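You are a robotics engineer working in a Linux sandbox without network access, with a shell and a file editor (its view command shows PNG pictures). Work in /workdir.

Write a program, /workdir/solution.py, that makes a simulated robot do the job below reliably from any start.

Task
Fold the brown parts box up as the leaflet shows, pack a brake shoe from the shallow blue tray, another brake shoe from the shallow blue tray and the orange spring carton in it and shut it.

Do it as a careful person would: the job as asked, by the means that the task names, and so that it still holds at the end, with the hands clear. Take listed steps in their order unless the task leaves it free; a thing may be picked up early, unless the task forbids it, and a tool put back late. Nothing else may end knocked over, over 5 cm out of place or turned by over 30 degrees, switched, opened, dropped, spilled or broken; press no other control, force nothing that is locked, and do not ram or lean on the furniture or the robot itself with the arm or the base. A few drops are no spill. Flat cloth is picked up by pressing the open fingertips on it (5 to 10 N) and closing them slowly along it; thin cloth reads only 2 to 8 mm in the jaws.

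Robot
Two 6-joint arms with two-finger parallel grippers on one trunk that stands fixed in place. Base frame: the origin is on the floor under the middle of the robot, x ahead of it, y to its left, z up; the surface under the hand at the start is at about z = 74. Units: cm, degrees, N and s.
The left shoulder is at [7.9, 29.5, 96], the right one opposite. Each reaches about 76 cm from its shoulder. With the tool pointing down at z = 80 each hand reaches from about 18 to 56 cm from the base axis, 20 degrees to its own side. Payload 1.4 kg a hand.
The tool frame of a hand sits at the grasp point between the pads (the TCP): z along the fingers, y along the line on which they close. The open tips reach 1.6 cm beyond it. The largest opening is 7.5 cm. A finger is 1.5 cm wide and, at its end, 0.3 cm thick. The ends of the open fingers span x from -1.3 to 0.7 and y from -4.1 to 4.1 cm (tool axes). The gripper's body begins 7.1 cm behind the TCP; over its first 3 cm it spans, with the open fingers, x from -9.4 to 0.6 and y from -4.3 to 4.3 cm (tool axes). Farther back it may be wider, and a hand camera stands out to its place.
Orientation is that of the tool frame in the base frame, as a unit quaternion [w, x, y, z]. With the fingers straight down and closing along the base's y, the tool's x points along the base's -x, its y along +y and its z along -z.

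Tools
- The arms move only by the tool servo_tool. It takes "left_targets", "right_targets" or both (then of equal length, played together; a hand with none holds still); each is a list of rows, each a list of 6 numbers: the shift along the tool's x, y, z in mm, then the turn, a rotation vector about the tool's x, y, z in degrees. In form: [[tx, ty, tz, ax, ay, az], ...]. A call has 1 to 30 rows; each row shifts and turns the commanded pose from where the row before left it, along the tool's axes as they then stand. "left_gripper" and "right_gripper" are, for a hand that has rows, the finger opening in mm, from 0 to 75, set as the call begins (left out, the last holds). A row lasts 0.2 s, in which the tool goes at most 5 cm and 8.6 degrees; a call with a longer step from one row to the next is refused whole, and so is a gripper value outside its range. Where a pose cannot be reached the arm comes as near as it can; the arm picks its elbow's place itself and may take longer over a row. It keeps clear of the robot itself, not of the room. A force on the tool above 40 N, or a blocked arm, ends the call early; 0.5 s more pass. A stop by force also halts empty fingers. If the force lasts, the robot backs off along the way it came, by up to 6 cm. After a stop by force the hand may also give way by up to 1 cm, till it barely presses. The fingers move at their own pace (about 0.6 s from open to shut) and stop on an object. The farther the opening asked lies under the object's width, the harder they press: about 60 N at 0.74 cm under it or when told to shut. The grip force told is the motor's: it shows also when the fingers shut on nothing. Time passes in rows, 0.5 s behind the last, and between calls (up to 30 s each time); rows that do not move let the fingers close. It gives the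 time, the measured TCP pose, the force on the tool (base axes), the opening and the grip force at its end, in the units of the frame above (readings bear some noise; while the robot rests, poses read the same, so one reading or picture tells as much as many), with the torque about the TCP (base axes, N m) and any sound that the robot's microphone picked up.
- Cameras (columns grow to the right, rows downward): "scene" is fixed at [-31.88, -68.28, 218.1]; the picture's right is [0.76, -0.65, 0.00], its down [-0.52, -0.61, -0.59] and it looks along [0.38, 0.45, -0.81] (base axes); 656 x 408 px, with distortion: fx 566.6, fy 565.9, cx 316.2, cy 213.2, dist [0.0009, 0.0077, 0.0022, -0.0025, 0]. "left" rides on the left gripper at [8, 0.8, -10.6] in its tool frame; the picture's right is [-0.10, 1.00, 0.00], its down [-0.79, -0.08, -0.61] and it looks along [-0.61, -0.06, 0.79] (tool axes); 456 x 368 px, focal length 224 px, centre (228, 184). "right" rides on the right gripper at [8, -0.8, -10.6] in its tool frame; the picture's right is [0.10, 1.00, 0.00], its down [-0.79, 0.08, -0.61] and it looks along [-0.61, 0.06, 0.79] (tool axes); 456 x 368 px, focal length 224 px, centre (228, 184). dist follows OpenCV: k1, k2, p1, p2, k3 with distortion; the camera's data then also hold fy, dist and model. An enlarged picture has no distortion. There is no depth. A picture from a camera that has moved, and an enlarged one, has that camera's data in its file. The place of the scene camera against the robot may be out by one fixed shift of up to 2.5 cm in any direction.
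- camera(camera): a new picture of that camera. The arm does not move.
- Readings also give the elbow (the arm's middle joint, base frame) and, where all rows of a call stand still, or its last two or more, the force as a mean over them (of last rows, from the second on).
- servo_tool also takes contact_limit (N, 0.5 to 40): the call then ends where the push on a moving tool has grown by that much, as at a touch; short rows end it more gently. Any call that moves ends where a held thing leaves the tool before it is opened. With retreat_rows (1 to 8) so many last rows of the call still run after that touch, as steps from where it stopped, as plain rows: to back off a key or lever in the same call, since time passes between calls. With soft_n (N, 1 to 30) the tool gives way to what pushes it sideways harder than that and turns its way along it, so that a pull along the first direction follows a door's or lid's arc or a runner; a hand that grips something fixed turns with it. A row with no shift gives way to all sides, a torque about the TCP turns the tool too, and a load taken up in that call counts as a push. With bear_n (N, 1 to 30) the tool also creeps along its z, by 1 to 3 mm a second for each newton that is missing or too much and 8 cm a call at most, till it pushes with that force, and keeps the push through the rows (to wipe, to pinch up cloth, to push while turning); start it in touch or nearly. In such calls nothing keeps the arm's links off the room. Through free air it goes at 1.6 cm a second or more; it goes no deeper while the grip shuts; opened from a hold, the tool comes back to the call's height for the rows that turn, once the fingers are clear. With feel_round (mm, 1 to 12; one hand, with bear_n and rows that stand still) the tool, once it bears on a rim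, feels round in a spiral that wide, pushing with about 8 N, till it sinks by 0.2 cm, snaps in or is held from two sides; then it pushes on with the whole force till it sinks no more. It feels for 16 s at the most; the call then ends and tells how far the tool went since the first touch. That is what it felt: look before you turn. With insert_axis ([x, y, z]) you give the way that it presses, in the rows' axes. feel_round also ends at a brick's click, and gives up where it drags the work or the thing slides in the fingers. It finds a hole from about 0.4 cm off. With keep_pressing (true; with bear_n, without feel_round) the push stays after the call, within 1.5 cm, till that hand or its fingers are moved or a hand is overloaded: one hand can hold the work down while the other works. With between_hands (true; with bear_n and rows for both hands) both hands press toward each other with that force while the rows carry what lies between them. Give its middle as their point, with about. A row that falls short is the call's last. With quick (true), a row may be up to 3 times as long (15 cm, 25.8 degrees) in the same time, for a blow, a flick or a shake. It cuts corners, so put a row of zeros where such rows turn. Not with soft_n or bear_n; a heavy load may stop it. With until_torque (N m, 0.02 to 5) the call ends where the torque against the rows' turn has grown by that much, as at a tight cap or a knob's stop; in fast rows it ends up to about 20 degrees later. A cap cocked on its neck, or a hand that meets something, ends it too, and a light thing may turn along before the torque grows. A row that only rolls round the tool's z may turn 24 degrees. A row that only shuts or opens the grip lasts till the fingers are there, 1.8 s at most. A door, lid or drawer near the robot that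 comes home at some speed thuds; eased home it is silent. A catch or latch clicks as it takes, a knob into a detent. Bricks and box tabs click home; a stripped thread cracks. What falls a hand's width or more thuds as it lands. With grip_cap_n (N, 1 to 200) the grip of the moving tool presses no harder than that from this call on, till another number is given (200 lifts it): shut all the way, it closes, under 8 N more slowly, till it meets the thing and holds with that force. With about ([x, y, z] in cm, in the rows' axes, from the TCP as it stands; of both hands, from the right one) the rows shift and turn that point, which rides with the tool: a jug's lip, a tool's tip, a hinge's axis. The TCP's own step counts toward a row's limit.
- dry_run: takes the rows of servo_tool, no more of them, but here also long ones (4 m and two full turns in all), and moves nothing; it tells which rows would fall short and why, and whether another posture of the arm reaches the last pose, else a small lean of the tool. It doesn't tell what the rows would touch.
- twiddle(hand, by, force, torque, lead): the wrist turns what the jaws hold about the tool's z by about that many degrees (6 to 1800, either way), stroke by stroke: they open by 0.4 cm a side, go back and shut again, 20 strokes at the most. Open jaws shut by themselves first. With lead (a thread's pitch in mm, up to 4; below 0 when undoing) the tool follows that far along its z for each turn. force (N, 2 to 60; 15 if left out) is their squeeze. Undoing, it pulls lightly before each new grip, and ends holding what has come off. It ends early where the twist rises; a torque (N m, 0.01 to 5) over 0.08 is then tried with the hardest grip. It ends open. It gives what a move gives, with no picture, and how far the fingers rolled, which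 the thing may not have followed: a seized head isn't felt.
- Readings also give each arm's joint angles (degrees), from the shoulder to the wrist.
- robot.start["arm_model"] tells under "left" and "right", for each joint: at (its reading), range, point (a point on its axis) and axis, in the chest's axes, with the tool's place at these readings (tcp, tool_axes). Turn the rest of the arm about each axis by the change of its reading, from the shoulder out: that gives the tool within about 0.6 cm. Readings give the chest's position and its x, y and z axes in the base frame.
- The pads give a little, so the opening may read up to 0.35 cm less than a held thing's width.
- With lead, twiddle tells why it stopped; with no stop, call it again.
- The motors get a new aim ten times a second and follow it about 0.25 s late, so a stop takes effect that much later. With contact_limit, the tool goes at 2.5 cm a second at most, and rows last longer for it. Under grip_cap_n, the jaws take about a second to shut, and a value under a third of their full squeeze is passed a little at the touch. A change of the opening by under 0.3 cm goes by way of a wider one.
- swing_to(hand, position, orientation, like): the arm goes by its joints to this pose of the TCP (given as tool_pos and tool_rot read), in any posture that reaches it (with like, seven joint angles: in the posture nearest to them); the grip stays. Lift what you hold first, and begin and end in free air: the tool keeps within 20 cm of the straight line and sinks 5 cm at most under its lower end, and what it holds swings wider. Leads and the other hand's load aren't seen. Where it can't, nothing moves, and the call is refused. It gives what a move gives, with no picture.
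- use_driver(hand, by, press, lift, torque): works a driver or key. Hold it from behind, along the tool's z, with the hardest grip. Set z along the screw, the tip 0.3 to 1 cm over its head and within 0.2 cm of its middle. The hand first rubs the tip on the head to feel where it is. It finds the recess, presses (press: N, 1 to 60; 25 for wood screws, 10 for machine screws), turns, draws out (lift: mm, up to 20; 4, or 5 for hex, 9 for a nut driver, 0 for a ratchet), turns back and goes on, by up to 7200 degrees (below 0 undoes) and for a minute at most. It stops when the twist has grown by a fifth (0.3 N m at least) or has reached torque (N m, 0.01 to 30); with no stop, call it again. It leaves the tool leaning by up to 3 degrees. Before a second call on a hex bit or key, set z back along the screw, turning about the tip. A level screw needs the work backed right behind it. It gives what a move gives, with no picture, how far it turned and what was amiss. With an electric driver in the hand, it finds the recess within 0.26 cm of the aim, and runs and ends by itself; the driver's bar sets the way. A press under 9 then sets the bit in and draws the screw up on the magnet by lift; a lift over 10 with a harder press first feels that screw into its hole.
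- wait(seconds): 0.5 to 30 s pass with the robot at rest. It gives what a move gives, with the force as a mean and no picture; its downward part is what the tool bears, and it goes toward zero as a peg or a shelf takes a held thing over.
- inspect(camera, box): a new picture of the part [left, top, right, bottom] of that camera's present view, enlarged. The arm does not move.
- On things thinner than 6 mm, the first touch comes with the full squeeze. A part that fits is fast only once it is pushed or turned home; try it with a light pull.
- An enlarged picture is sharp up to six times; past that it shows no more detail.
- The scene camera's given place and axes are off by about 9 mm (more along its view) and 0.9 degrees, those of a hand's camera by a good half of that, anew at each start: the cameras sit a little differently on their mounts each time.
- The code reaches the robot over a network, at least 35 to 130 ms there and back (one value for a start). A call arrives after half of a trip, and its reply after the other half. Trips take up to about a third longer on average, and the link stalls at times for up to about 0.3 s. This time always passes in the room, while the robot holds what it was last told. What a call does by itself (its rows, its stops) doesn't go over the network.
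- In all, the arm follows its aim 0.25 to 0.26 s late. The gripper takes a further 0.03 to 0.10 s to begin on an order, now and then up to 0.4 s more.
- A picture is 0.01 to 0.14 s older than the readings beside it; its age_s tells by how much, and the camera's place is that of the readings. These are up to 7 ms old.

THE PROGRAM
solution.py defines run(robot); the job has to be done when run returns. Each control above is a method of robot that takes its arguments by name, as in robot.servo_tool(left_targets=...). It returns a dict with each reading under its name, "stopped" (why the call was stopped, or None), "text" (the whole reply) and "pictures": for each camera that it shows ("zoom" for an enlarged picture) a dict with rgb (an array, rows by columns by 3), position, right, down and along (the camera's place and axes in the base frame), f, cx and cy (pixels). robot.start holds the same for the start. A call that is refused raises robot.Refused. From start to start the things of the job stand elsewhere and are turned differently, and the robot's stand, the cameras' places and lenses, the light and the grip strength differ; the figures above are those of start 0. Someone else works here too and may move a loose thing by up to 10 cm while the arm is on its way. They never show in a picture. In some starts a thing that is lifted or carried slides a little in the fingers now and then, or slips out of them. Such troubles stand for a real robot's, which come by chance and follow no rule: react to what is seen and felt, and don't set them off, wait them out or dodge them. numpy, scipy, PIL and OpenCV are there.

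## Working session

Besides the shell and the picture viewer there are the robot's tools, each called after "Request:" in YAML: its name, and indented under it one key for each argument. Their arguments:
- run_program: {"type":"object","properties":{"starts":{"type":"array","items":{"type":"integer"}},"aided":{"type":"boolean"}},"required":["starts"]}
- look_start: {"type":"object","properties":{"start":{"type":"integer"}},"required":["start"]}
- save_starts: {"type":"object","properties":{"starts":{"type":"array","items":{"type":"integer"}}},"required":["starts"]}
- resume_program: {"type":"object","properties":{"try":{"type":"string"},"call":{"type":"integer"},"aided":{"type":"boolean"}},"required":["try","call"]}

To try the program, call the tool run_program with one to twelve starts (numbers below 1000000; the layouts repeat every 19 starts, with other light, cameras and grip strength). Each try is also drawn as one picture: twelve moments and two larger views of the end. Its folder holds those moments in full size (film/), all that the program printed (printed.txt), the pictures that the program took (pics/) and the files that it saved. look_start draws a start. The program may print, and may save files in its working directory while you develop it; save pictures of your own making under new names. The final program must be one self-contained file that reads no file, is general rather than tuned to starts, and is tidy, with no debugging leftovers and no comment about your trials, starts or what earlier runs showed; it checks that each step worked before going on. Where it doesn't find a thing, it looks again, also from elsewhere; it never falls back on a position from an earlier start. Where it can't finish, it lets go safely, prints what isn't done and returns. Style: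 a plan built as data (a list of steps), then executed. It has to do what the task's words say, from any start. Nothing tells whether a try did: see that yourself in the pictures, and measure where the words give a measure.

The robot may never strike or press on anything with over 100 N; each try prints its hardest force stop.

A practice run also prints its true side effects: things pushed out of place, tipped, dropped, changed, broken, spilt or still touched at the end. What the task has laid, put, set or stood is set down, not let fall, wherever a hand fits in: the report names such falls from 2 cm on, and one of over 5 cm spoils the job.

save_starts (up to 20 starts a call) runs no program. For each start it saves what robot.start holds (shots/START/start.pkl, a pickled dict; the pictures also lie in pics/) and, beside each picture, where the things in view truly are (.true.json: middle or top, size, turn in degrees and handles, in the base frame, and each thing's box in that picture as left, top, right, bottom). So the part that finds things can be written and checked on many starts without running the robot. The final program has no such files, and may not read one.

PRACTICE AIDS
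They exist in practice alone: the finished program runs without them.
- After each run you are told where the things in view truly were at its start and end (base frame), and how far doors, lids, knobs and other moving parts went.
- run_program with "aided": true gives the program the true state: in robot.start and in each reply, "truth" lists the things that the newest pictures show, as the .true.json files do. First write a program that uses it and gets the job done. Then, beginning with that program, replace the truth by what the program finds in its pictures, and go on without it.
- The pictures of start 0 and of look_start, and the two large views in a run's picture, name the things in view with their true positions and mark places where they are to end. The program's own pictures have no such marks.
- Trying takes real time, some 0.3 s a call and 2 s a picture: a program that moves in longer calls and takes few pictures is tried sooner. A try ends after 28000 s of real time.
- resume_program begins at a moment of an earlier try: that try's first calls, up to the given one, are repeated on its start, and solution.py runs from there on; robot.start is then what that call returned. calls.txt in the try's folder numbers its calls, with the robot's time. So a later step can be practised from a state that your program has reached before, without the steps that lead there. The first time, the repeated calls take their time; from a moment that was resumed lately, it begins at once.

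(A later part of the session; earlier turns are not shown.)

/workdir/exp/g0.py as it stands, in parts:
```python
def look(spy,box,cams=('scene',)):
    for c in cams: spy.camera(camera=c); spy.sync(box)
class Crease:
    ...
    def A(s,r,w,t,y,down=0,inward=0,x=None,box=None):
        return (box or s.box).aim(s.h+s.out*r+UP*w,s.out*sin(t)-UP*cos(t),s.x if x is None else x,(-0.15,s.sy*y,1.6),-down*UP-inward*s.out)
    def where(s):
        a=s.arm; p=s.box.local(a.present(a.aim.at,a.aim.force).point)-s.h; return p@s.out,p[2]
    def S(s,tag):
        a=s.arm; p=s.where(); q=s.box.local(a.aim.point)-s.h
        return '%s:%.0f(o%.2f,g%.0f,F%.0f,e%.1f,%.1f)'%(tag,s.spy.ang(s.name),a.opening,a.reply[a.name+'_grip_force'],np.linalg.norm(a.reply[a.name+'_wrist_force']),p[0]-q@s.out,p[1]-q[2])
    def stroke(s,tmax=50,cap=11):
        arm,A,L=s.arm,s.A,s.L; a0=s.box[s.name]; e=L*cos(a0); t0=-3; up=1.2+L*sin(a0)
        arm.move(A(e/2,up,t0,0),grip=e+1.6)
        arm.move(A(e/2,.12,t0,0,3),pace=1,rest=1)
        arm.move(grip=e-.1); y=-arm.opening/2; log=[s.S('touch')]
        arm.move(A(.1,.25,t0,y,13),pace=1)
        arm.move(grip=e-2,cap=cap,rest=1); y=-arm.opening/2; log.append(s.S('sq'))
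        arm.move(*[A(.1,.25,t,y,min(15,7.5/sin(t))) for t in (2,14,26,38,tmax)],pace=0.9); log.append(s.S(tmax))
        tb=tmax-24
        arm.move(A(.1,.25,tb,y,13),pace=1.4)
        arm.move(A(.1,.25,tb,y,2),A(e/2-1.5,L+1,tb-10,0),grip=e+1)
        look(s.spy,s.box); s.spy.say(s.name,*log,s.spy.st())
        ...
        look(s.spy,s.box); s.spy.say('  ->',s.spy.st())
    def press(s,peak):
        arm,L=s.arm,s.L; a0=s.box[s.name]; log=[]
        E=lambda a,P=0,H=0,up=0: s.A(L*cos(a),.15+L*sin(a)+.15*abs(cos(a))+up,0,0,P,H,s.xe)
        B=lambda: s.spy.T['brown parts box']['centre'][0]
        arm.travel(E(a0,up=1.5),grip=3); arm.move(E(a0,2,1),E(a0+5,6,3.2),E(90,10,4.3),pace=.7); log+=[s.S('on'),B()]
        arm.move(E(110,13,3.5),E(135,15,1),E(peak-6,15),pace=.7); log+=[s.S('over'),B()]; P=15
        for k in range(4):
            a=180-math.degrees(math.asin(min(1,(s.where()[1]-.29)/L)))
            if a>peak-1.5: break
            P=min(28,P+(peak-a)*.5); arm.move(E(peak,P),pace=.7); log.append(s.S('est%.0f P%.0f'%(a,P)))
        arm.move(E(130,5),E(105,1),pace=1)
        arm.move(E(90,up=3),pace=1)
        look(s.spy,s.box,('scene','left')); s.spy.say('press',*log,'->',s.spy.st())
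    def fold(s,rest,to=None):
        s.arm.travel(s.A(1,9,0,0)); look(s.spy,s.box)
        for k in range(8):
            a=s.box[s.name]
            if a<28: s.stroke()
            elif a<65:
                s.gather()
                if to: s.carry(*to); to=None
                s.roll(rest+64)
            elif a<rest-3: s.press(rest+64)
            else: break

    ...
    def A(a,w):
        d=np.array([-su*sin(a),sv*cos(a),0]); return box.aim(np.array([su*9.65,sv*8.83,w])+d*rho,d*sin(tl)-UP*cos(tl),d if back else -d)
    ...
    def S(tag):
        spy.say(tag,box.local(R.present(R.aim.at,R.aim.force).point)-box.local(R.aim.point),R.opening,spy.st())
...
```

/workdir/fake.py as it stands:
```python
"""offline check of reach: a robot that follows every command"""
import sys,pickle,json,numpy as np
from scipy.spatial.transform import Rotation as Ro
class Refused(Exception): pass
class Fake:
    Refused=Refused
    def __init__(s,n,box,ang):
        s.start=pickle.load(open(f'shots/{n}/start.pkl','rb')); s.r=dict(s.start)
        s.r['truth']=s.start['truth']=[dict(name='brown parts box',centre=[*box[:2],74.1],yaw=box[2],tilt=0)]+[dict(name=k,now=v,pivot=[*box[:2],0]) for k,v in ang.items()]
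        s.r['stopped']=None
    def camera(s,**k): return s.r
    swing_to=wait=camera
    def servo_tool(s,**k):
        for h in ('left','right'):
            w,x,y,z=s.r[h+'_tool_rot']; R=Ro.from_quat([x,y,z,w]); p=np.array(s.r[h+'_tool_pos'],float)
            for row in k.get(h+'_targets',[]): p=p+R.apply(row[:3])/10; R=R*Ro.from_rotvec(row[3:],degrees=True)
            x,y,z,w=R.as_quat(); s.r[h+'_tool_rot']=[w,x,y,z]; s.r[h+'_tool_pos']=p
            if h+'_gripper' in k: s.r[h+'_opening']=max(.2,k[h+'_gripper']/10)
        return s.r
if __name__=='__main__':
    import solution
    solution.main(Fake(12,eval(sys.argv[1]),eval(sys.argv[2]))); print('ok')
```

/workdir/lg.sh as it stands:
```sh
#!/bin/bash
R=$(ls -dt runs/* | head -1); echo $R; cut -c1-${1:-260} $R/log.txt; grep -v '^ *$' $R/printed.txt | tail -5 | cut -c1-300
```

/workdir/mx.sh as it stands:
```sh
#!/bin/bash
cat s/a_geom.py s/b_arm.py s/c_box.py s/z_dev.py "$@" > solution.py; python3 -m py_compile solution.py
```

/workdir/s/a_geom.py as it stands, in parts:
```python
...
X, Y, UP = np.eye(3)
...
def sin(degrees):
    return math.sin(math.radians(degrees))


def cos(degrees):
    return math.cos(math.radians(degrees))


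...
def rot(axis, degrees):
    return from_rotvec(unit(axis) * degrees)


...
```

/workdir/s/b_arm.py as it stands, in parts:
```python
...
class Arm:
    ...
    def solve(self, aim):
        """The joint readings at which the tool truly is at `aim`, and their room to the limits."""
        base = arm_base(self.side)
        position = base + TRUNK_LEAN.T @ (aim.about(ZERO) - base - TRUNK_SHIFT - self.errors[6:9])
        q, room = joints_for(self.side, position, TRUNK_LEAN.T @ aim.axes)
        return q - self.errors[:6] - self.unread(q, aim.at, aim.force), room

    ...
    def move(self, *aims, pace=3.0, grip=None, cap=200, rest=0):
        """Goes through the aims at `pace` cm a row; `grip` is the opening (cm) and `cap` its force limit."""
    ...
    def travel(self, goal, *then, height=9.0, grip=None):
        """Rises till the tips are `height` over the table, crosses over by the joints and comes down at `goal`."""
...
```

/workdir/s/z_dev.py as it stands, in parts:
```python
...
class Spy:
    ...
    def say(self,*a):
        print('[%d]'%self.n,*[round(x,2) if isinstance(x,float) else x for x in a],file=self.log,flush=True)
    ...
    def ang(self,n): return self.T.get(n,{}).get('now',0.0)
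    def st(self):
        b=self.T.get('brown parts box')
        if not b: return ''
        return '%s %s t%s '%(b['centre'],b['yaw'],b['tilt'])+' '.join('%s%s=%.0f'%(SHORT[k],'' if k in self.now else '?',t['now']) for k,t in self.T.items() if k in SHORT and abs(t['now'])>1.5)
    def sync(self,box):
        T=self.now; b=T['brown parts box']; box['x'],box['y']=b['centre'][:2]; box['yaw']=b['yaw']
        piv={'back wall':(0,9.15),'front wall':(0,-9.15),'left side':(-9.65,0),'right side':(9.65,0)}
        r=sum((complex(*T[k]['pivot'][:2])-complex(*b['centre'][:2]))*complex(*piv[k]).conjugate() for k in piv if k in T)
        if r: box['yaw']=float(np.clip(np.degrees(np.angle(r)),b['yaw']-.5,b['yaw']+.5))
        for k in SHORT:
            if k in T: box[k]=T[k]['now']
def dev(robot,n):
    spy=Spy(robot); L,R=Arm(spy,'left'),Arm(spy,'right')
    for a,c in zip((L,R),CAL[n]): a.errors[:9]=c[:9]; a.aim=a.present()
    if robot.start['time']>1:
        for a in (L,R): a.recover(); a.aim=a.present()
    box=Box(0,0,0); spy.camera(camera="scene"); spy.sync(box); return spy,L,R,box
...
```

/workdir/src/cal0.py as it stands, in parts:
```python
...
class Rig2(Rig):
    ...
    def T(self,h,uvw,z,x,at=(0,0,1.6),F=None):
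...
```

```bash
cd /workdir && ./lg.sh 600 | sed -E 's/(lbe|rbe|lfe|rfe)\??=-1[0-9] ?//g; s/touch[^ ]* //' | grep -v -e 'ear grip' -e peak
```

```text
runs/047_start12
[16] press on:115(o3.02,g0,F6,e-2.7,-0.4) 40.0 over:75(o2.97,g0,F6,e-1.1,-2.6) 40.0 -> [40.0, 21.9, 74.1] 3.0 t0 IW=20 RS=75 LS=87 
[27] right lid wing sq:0(o3.71,g11,F13,e-0.1,0.0) 50:0(o2.15,g0,F10,e-0.3,-0.3) [40.0, 21.9, 74.2] 3.0 t0 IW?=20 RS=75 LS=87 
[36] right lid wing sq:0(o3.74,g12,F14,e0.0,0.0) 50:0(o2.20,g0,F8,e-0.2,-0.3) [39.9, 21.8, 74.2] 3.0 t0 IW?=20 RS=74 LS=87 
[45] right lid wing sq:1(o3.90,g10,F13,e-0.2,0.0) 50:54(o3.92,g10,F12,e-0.1,0.2) [39.9, 21.7, 74.2] 4.0 t0 IW?=20 RS=74 LS=87 rw=23 
[54] right lid wing sq:24(o3.75,g11,F15,e-0.2,0.0) 50:78(o3.59,g7,F11,e-0.3,0.2) [39.9, 21.7, 74.2] 4.0 t0 IW?=20 RS=74 LS=87 rw=38 
[59] gather 0.52 shut:85(o0.24,g30,F5,e-0.8,0.4) seat:91(o0.19,g58,F6,e0.6,0.4) [41.3, 21.5, 74.2] 5.0 t0 IW?=20 RS=74 LS=86 rw=91 
[60] roll 58:144(o0.26,g58,F11,e0.2,0.1) [40.8, 21.6, 74.2] 5.0 t0 IW?=20 RS=74 LS=86 rw=144 
[63]   -> [40.9, 21.6, 74.2] 5.0 t0 IW?=20 RS=74 LS=86 rw=77 
[70] press on:79(o2.99,g0,F7,e-4.0,-2.5) 40.9 over:76(o2.99,g0,F9,e-1.2,-2.1) 40.8 -> [40.9, 21.6, 74.2] 5.0 t0 IW?=20 RS=74 LS=86 rw=76 
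[77] press on:97(o2.99,g0,F1,e-3.4,-1.2) 40.9 over:76(o2.99,g0,F10,e-1.2,-2.1) 40.9 -> [40.9, 21.7, 74.2] 5.0 t0 IW?=20 RS=74 LS=86 rw=76 
[84] press on:110(o2.99,g0,F7,e-3.5,-1.3) 40.9 over:76(o2.99,g0,F9,e-1.2,-2.0) 40.9 -> [40.9, 21.7, 74.2] 5.0 t0 IW?=20 RS=74 LS=86 rw=76 
TROUBLE the left hand cannot reach its place [('run', 410), ('main', 537), ('fold', 478), ('stroke', 435), ('move', 215)]
```

```bash
cd /workdir && python3 - <<'E'
s=open('/workdir/exp/g0.py').read()
i=s.index("    def press"); j=s.index("    def fold")
s=s[:i]+'''    def press(s,peak):
        arm,L=s.arm,s.L-.35; a0=s.box[s.name]; log=[]; xe=rot(UP,30*np.sign(s.x[1]))@-X*1 if 0 else -X*cos(30)+s.x*sin(30)
        E=lambda a,P=0,H=0,up=0: s.A(L*cos(a),.15+L*sin(a)+.15*abs(cos(a))+up,0,0,P,H,xe)
        B=lambda: s.spy.T['brown parts box']['centre'][0]; c=cos(a0)
        arm.travel(E(a0,up=1.8),grip=3.8); arm.move(E(a0,3,3*c),E(a0,9,9*c+.5),pace=.7); log+=[s.S('on'),B()]
        arm.move(E(95,10,3),pace=.7); log+=[s.S('up'),B()]
        arm.move(E(115,13,1.5),E(135,14,.5),E(peak-6,14),pace=.7); log+=[s.S('over'),B()]; P=14
        for k in range(4):
            a=180-math.degrees(math.asin(min(1,(s.where()[1]-.29)/L)))
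            if a>peak-1.5: log.append('est%.0f'%a); break
            P=min(28,P+(peak-a)*.5); arm.move(E(peak,P),pace=.7); log.append(s.S('est%.0f P%.0f'%(a,P)))
        arm.move(E(130,5),E(105,1),pace=1)
        arm.move(E(90,up=3),pace=1)
        look(s.spy,s.box,('scene','left')); s.spy.say('press',*log,'->',s.spy.st())
'''+s[j:]
s=s.replace("""        arm.move(A(e/2,up,t0,0),grip=e+1.6)
""","""        while arm.solve(A(.1,.25,tmax,-e/2,10))[1]<1.5: tmax-=1
        arm.move(A(e/2,up,t0,0),grip=e+1.6)
""").replace("for t in (2,14,26,38,tmax)]","for t in np.linspace(2,tmax,5)]")
open('/workdir/exp/g0.py','w').write(s)
E
cat > exp/g8.py <<'E'
def main(robot):
    spy,L,R,box=dev(robot,12); look(spy,box,('left',))
    Crease(spy,L,box,'right lid wing',1.5*Y,-Y,-X,58).press(156)
    Crease(spy,L,box,'right side',0*Y,-Y,-X,54).press(153)
    c=Crease(spy,L,box,'left lid wing',1.5*Y,-Y,-X,54); A=c.A; e=c.L
    L.travel(A(2,6,0,0)); look(spy,box,('scene','left')); spy.say('CHECKPOINT')
    for t0 in (-1.5,-3,-4.5,-6):
      for inset in (-.1,.4):
        log=[]
        for cap in (7,11,15):
          try:
            L.move(A(e/2,1.2,t0,0),grip=e+1.6); L.move(A(e/2,.12,t0,0,3),pace=1,rest=1)
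            L.move(grip=e+inset); y=-L.opening/2; o1=L.opening
            L.move(A(-inset,.25,t0,y,13),pace=1)
            L.move(grip=e-2,cap=cap,rest=1); y=-L.opening/2; o2=L.opening
            L.move(*[A(-inset,.25,t,y,15) for t in (2,11)],pace=.9)
            log.append('cap%d o%.2f>%.2f>%.2f a%.0f |'%(cap,o1,o2,L.opening,spy.ang(c.name)))
            L.move(A(-inset,.25,0,y,12),pace=1.4); L.move(A(-inset,.25,0,y,2),A(e/2,1.5,0,0),grip=e+1.6); spy.sync(box); box[c.name]=0
          except Trouble as t: log.append('stop |')
        spy.say(t0,inset,*log)
    spy.say(spy.st())
E
./mx.sh exp/g0.py exp/g8.py; python3 fake.py "(40.9,21.7,5)" "{'right side':74,'left side':73,'right lid wing':76}" 2>&1 | tail -5
```

```text
ok
```

Request:
resume_program:
  try: "047_start12"
  call: 185
  aided: true

```text
start 12: the program ran to its end; ended at 583 s after 198 calls; force stops 0; side effects: none; picture: runs/048_start12/film.png
truly, at the start (base frame, cm): brown parts box middle [33.1, 17.9, 74.1], turned -4.0 degrees; brake shoe middle [37.2, -21.4, 75.4], turned 109.0 degrees; brown parts box inside top [33.1, 18.1, 74.3], turned -4.0 degrees; brake shoe middle [46.3, -18.7, 75.4], turned 102.0 degrees; orange spring carton middle [55.4, -16.1, 75.4], turned 102.0 degrees; green t-shirt middle [35.5, -53.3, 79.3], its own corners (two of the hem, then the upper outer ends) [[42.1, -52.4, 74.6], [40.9, -49.8, 74.5], [44.2, -53.5, 74.5], [37.7, -42.7, 79.8]], the middle of its top edge [32.3, -49.6, 84.7], 11% lying open; brown parts box front wall middle [32.4, 6.2, 74.1], turned to -0.0 degrees (shut 90.0, open 0.0); large white tub middle [48.5, -54.0, 78.2], turned -90.0 degrees; brown parts box wall top middle [32.2, 3.3, 74.1], turned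 to -0.0 degrees (shut 90.0, open 0.0); brown parts box inner wall middle [32.0, 0.5, 74.1], turned to -0.0 degrees (shut 90.0, open 0.0); brown parts box left side middle [20.9, 18.7, 74.1], turned to 0.0 degrees (shut 90.0, open 0.0); brown parts box right front ear middle [44.5, 5.4, 74.1], turned to -0.0 degrees (shut 90.0, open 0.0); brown parts box right side middle [45.3, 17.1, 74.1], turned to 0.0 degrees (shut 90.0, open 0.0); brown parts box back wall middle [33.9, 29.6, 74.1], turned to -0.0 degrees (shut 90.0, open 0.0); red t-shirt middle [59.3, -53.4, 79.3], its own corners (two of the hem, then the upper outer ends) [[58.4, -46.9, 74.6], [55.8, -48.1, 74.5], [59.5, -44.8, 74.5], [48.7, -51.3, 79.8]], the middle of its top edge [55.6, -56.7, 84.7], 11% lying open; brown parts box left back ear middle [21.7, 30.4, 74.1], turned to 0.0 degrees (shut 90.0, open 0.0)
truly, at the end (base frame, cm): brown parts box middle [29.0, 25.3, 74.2], turned -4.0 degrees; brake shoe middle [37.2, -21.4, 75.4], turned 109.0 degrees; brown parts box inside top [29.0, 25.5, 74.3], turned -4.0 degrees; brake shoe middle [46.3, -18.7, 75.4], turned 102.0 degrees; orange spring carton middle [55.4, -16.1, 75.4], turned 102.0 degrees; brown parts box left lid wing middle [19.7, 49.4, 74.2], turned to 1.4 degrees (shut 90.0, open 0.0); brown parts box lid middle [30.8, 48.2, 74.1], turned to 0.0 degrees (shut 90.0, open 0.0); brown parts box left back ear middle [19.4, 37.7, 76.6], turned to -14.7 degrees (shut 90.0, open 0.0); brown parts box lid flap middle [31.6, 58.9, 74.2], turned to 0.5 degrees (shut 90.0, open 0.0); brown parts box back wall middle [29.9, 37.0, 74.2], turned to -0.0 degrees (shut 90.0, open 0.0); brown parts box right lid wing middle [41.3, 47.7, 75.7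], turned to 49.8 degrees (shut 90.0, open 0.0); brown parts box left side middle [19.2, 26.1, 76.7], turned to 85.9 degrees (shut 90.0, open 0.0); brown parts box right back ear middle [40.9, 36.1, 76.3], turned to 0.1 degrees (shut 90.0, open 0.0); green t-shirt middle [35.5, -53.3, 79.3], its own corners (two of the hem, then the upper outer ends) [[42.1, -52.4, 74.6], [40.9, -49.8, 74.5], [44.2, -53.5, 74.5], [37.7, -42.7, 79.8]], the middle of its top edge [32.3, -49.6, 84.7], 11% lying open; brown parts box right side middle [40.1, 24.4, 76.3], turned to 56.8 degrees (shut 90.0, open 0.0); shallow blue tray middle [46.3, -18.7, 74.5], turned 106.0 degrees
truly, parts that move: brown parts box front wall turns from 90 (shut) to 0 (open) degrees: -0 at the start, -0 to 0.1 on the way, 0.1 at the end; brown parts box wall top turns from 90 (shut) to 0 (open) degrees: -0 at the start, -0 to 0.5 on the way, 0.4 at the end; brown parts box inner wall turns from 90 (shut) to 0 (open) degrees: -0 at the start, -0 to 19.9 on the way, 19.8 at the end; brown parts box left side turns from 90 (shut) to 0 (open) degrees: 0 at the start, 0 to 86.9 on the way, 85.9 at the end; brown parts box right front ear turns from 90 (shut) to 0 (open) degrees: -0 at the start, -0.7 to -0 on the way, 0 at the end; brown parts box right side turns from 90 (shut) to 0 (open) degrees: 0 at the start, 0 to 114.6 on the way, 56.8 at the end; brown parts box back wall turns from 90 (shut) to 0 (open) degrees: -0 at the start, -0.5 to 0.1 on the way, -0 at the end; brown parts box left back ear turns from 90 (shut) to 0 (open) degrees: 0 at the start, -14.9 to 0 on the way, -14.7 at the end
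```

```bash
cd /workdir && ./lg.sh 600 | sed -E 's/(lbe|rbe|lfe|rfe)\??=-1[0-9] ?//g; s/touch[^ ]* //' | grep -v -e 'ear grip' -e peak
```

```text
runs/048_start12
[16] press on:69(o3.82,g1,F9,e0.0,0.1) 40.9 up:41(o3.82,g0,F4,e-1.0,-1.2) 38.6 over:25(o3.80,g0,F8,e0.4,-1.8) 36.1 est177 -> [35.8, 21.0, 74.2] 5.0 t0 rw=49 RS=74 LS=86
[24] press on:66(o3.82,g0,F9,e-0.0,0.1) 35.8 up:34(o3.82,g0,F3,e-2.6,-2.4) 29.4 over:34(o3.81,g0,F3,e-0.2,-2.4) 29.8 est178 -> [29.9, 24.0, 74.2] -10.0 t0 rw=49 RS=56 LS=86 IW=20 
[27] CHECKPOINT
[51] -1.5 -0.1 cap7 o4.14>3.96>2.22 a0 | cap11 o4.13>3.93>2.39 a0 | cap15 o4.14>3.90>2.37 a0 |
[72] -1.5 0.4 stop | stop | stop |
[93] -3 -0.1 stop | stop | stop |
[114] -3 0.4 stop | stop | stop |
[135] -4.5 -0.1 stop | stop | stop |
[156] -4.5 0.4 stop | stop | stop |
[177] -6 -0.1 stop | stop | stop |
[198] -6 0.4 stop | stop | stop |
[198] [29.0, 25.3, 74.2] -4.0 t0 rw=50 RS=57 LS=86 IW?=20 
```

```bash
cd /workdir && ls && cat mx.sh lg.sh && cat s/a_geom.py s/b_arm.py
```

```text
__pycache__
exp
fake.py
last.sh
lg.sh
log.txt
mk.sh
mont.py
mx.sh
pics
runs
s
shots
solution.py
src
start0
v
#!/bin/bash
cat s/a_geom.py s/b_arm.py s/c_box.py s/z_dev.py "$@" > solution.py; python3 -m py_compile solution.py
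#!/bin/bash
R=$(ls -dt runs/* | head -1); echo $R; cut -c1-${1:-260} $R/log.txt; grep -v '^ *$' $R/printed.txt | tail -5 | cut -c1-300
import math
from typing import NamedTuple

import cv2
import numpy as np
from scipy import ndimage, optimize
from scipy.spatial.transform import Rotation

X, Y, UP = np.eye(3)
ZERO = np.zeros(3)
TABLE = 74.0


class Trouble(Exception):
    """A move or a step did not go as planned."""


# ---------------------------------------------------------------- geometry

def sin(degrees):
    return math.sin(math.radians(degrees))


def cos(degrees):
    return math.cos(math.radians(degrees))


def unit(v):
    v = np.asarray(v, float)
    return v / np.linalg.norm(v)


def from_rotvec(degrees):
    return cv2.Rodrigues(np.radians(np.asarray(degrees, float)))[0]


def rotvec(matrix):
    return np.degrees(Rotation.from_matrix(matrix).as_rotvec())


def rot(axis, degrees):
    return from_rotvec(unit(axis) * degrees)


def axes_from(z, x):
    """Tool axes with the fingers along z and the camera's side as near to x as can be."""
    z = unit(z)
    x = unit(np.asarray(x, float) - z * np.dot(x, z))
    return np.column_stack([x, np.cross(z, x), z])


def wrapped(degrees, period=360):
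    return (degrees + period / 2) % period - period / 2


# ---------------------------------------------------------------- kinematics

JOINT_RANGE = np.array([[-148, 173], [-88, 118], [2, 175], [-88, 88], [2, 178], [-118, 118]], float)
STIFFNESS = np.array([1.4, 1.4, 1.4, 0.175, 0.175, 0.175])    # N m a degree
FRICTION_LAG = np.array([0.12, 0.28, 0.28, 0.25, 0.25, 0.12])  # degrees
FLEX = np.array([0, 0.05, 0.01, 0.32, 0.59, 0])                # unread degrees a N m
PLAY = np.array([0, 0.05, 0.28, 0.14, 0.05, 0.31])             # unread degrees
TRUNK_LEAN = from_rotvec([-0.03, -1.07, -0.2])
TRUNK_SHIFT = np.array([-0.07, 0, -0.17])
UPPER_ARM, FOREARM, ELBOW_BEND = 26.4, 25.224, math.atan2(6, 24.5)
TIP = np.array([-0.15, 0, 1.6])


def arm_base(side):
    return np.array([6.0, 30.0 * side, 96.0])


def joints_for(side, position, axes):
    """The joint angles of a tool pose, and how far (degrees) they stay from the arm's limits."""
    wrist = position - 4.40 * axes[:, 0] - 16.62 * axes[:, 2] - arm_base(side)
    yaw = math.atan2(wrist[1], wrist[0])
    out, across = np.array([math.cos(yaw), math.sin(yaw), 0]), np.array([-math.sin(yaw), math.cos(yaw), 0])
    z = axes[:, 2]
    pitch = math.atan2(z @ out, z[2]) % (2 * math.pi)
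    link = out * math.sin(pitch) + UP * math.cos(pitch)
    normal = out * math.cos(pitch) - UP * math.sin(pitch)
    sway = math.asin(np.clip(z @ across, -1, 1))
    roll = math.atan2(axes[:, 0] @ np.cross(z, normal), axes[:, 0] @ normal)
    end = wrist - 7.41 * link
    ahead, above = end @ out - 2.0, end[2]
    span = math.hypot(ahead, above)
    bend = math.acos(np.clip((span ** 2 - UPPER_ARM ** 2 - FOREARM ** 2) / (2 * UPPER_ARM * FOREARM), -1, 1))
    shoulder = math.atan2(ahead, above) - math.atan2(FOREARM * math.sin(bend), UPPER_ARM + FOREARM * math.cos(bend))
    elbow = bend + ELBOW_BEND
    q = np.degrees([-side * yaw, shoulder, elbow, pitch - shoulder - elbow, math.pi / 2 + side * sway, -side * roll])
    return q, min((q - JOINT_RANGE[:, 0]).min(), (JOINT_RANGE[:, 1] - q).min(), (UPPER_ARM + FOREARM - span) * 5)


class Chain:
    """An arm at given joint angles."""

    def __init__(self, side, q):
        yaw, shoulder, elbow, nod, sway, roll = np.radians(
            [-side * q[0], q[1], q[2], q[3], side * (q[4] - 90), -side * q[5]])
        out, across = np.array([math.cos(yaw), math.sin(yaw), 0]), np.array([-math.sin(yaw), math.cos(yaw), 0])

        def lean(angle):
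            return out * math.sin(angle) + UP * math.cos(angle)

        link, normal = lean(shoulder + elbow + nod), lean(shoulder + elbow + nod + math.pi / 2)
        z = link * math.cos(sway) + across * math.sin(sway)
        x = normal * math.cos(roll) + np.cross(z, normal) * math.sin(roll)
        p = np.cumsum([arm_base(side), 2.0 * out, UPPER_ARM * lean(shoulder),
                       FOREARM * lean(shoulder + elbow - ELBOW_BEND), 7.41 * link, ZERO], axis=0)
        self.points = p
        self.hinges = np.array([-side * UP, across, across, across, -side * normal, -side * z])
        self.position = p[5] + 4.40 * x + 16.62 * z
        self.axes = np.column_stack([x, np.cross(z, x), z])
        self.masses = [(1.15, (p[1] + p[2]) / 2), (0.69, p[2] + 0.73 * (p[3] - p[2])),
                       (0.46, p[3] + 6 * link - 4 * normal), (0.37, p[5]), (0.95, p[5] + 7 * z + 0.5 * x)]

    def torques(self, at, force):
        """The joint torques (N m) that make the tool's point `at` push with `force`."""
        return np.cross(self.hinges, self.position + self.axes @ at - self.points) @ force / 100

    def weight(self):
        torque = np.zeros(6)
        for count, (mass, centre) in enumerate(self.masses, 2):
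            lever, hinge = centre - self.points[:count], self.hinges[:count]
            torque[:count] += 0.0981 * mass * (lever[:, 0] * hinge[:, 1] - lever[:, 1] * hinge[:, 0])
        return torque


# ---------------------------------------------------------------- arms

class Aim(NamedTuple):
    """The tool's point `at` is to be at `point`, turned as `axes`, and to push with `force`."""
    point: np.ndarray
    axes: np.ndarray
    at: np.ndarray = TIP
    force: np.ndarray = ZERO

    def about(self, at):
        return self.point + self.axes @ (at - self.at)

    def shifted(self, by):
        return Aim(self.point + by, self.axes, self.at)

    def pushing(self, force):
        return self._replace(force=np.asarray(force, float))


class Arm:
    """One arm: its errors against the readings, and moves that allow for them and for its soft joints."""

    def __init__(self, robot, name):
        self.robot, self.name = robot, name
        self.side = 1 if name == 'left' else -1
        self.errors = np.zeros(15)  # joint zeros, base shift, camera shift, camera turn
        self.lag = np.zeros(6)
        self.laden = False
        self.sounds = []
        self.take(robot.start)
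        self.command = self.read
        self.aim = self.present()

    def take(self, reply):
        w, x, y, z = reply[self.name + '_tool_rot']
        self.read = np.array(reply[self.name + '_tool_pos'], float), Rotation.from_quat([x, y, z, w]).as_matrix()
        self.opening = reply[self.name + '_opening']
        self.reply = reply

    def unread(self, q, at=TIP, force=ZERO):
        """How far the joints bend under their load without it showing in the readings."""
        chain = Chain(self.side, q)
        load = chain.weight() - chain.torques(at, force)
        return load * FLEX + np.tanh(load / 0.1) * PLAY

    def pose_at(self, q, errors):
        chain, base = Chain(self.side, q + errors[:6]), arm_base(self.side)
        return base + TRUNK_LEAN @ (chain.position - base) + TRUNK_SHIFT + errors[6:9], TRUNK_LEAN @ chain.axes

    def joints(self, at=TIP, force=ZERO):
        q = joints_for(self.side, *self.read)[0]
        return q + self.unread(q, at, force)

    def present(self, at=TIP, force=ZERO):
        position, axes = self.pose_at(self.joints(at, force), self.errors)
        return Aim(position + axes @ at, axes, at)

    def solve(self, aim):
        """The joint readings at which the tool truly is at `aim`, and their room to the limits."""
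        base = arm_base(self.side)
        position = base + TRUNK_LEAN.T @ (aim.about(ZERO) - base - TRUNK_SHIFT - self.errors[6:9])
        q, room = joints_for(self.side, position, TRUNK_LEAN.T @ aim.axes)
        return q - self.errors[:6] - self.unread(q, aim.at, aim.force), room

    def path(self, aims, pace):
        """Aims for single rows, easing into the last."""
        last, rows = self.aim, []
        for aim in aims:
            start, turn = last.about(aim.at), rotvec(last.axes.T @ aim.axes)
            count = max(np.linalg.norm(aim.point - start) / pace, np.linalg.norm(turn) / min(7.5, 5 * pace),
                        np.linalg.norm(aim.force - last.force) / 4, 1)
            shares = list(np.arange(1, math.ceil(count) + 1) / math.ceil(count))
            if aim is aims[-1] and pace > 1:
                shares[-1:] = [1 - part * shares[0] for part in (0.4, 0.1, 0)]
            rows += [Aim(start + (aim.point - start) * s, last.axes @ from_rotvec(turn * s), aim.at,
                         last.force + (aim.force - last.force) * s) for s in shares]
            last = aim
        return rows

    def move(self, *aims, pace=3.0, grip=None, cap=200, rest=0):
        """Goes through the aims at `pace` cm a row; `grip` is the opening (cm) and `cap` its force limit."""
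        aims = aims or (self.aim,)
        before, poses = self.solve(self.aim)[0], []
        for aim in self.path(aims, pace) + [aims[-1]] * rest:
            q, room = self.solve(aim)
            if room < 0:
                raise Trouble(f'the {self.name} hand cannot reach its place')
            self.lag = np.clip(self.lag + q - before, -FRICTION_LAG, FRICTION_LAG)
            chain = Chain(self.side, q + self.lag + Chain(self.side, q).torques(aim.at, aim.force) / STIFFNESS)
            poses.append((chain.position, chain.axes))
            before = q
        self.aim = aims[-1]
        halt = self.play(poses, grip, cap)
        if halt:
            self.recover()
            raise Trouble(f'the {self.name} arm was halted: {halt}')

    def travel(self, goal, *then, height=9.0, grip=None):
        """Rises till the tips are `height` over the table, crosses over by the joints and comes down at `goal`."""
        ends = [Aim(aim.about(TIP), aim.axes) for aim in (self.aim, goal)]
        ends = [aim.shifted(UP * max(0.0, TABLE + height - aim.point[2])) for aim in ends]
        first, last = (self.solve(aim)[0] for aim in ends)
        count, between = math.ceil(np.abs(last - first).max() / 15), []
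        for share in np.arange(1, count) / max(count, 1):
            q = first + (last - first) * share
            position, axes = self.pose_at(q + self.unread(q), self.errors)
            tip = position + axes @ TIP
            tip[2] = ends[0].point[2] + (ends[1].point[2] - ends[0].point[2]) * share
            between.append(Aim(tip, axes))
        self.move(ends[0], *between, ends[1], goal, *then, grip=grip)

    def play(self, poses, grip=None, cap=200):
        """Sends commanded poses as rows; gives the reason if the robot did not play them all."""
        rows = []
        for position, axes in poses:
            start, turned = self.command
            turn = rotvec(turned.T @ axes)
            count = math.ceil(max(np.linalg.norm(position - start) / 4.8, np.linalg.norm(turn) / 8.4, 1))
            for index in range(count):
                shift = (turned @ from_rotvec(turn * index / count)).T @ (position - start) * 10
                rows.append([float(value) / count for value in (*shift, *turn)])
            self.command = position, axes
        options = {} if grip is None else {self.name + '_gripper': float(np.clip(grip * 10, 0, 75)), 'grip_cap_n': cap}
        for first in range(0, len(rows), 30):
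            reply = self.robot.servo_tool(**{self.name + '_targets': rows[first:first + 30]}, **options)
            self.take(reply)
            options = {}
            halt = reply['stopped'] or next((reply[key] for key in reply if 'out of reach' in key), None)
            if halt:
                return halt
        return None

    def recover(self):
        """After a halt the commanded pose is unknown: lifts the hand free and sets it anew."""
        self.command = self.read
        if not self.laden:
            self.play([self.command] * 2, grip=max(3.0, self.opening + 1))
        goal = self.read[0][2] + 2
        for _ in range(4):
            position, axes = self.command
            if self.play([(position + UP * rise, axes) for rise in (1, 2, 3)]) or self.read[0][2] > goal:
                break
        x, y, z, w = Rotation.from_matrix(self.read[1]).as_quat()
        self.command = self.read
        try:
            self.take(self.robot.swing_to(hand=self.name, position=self.read[0].tolist(), orientation=[w, x, y, z]))
        except self.robot.Refused:
            pass
        self.aim = self.present()
```

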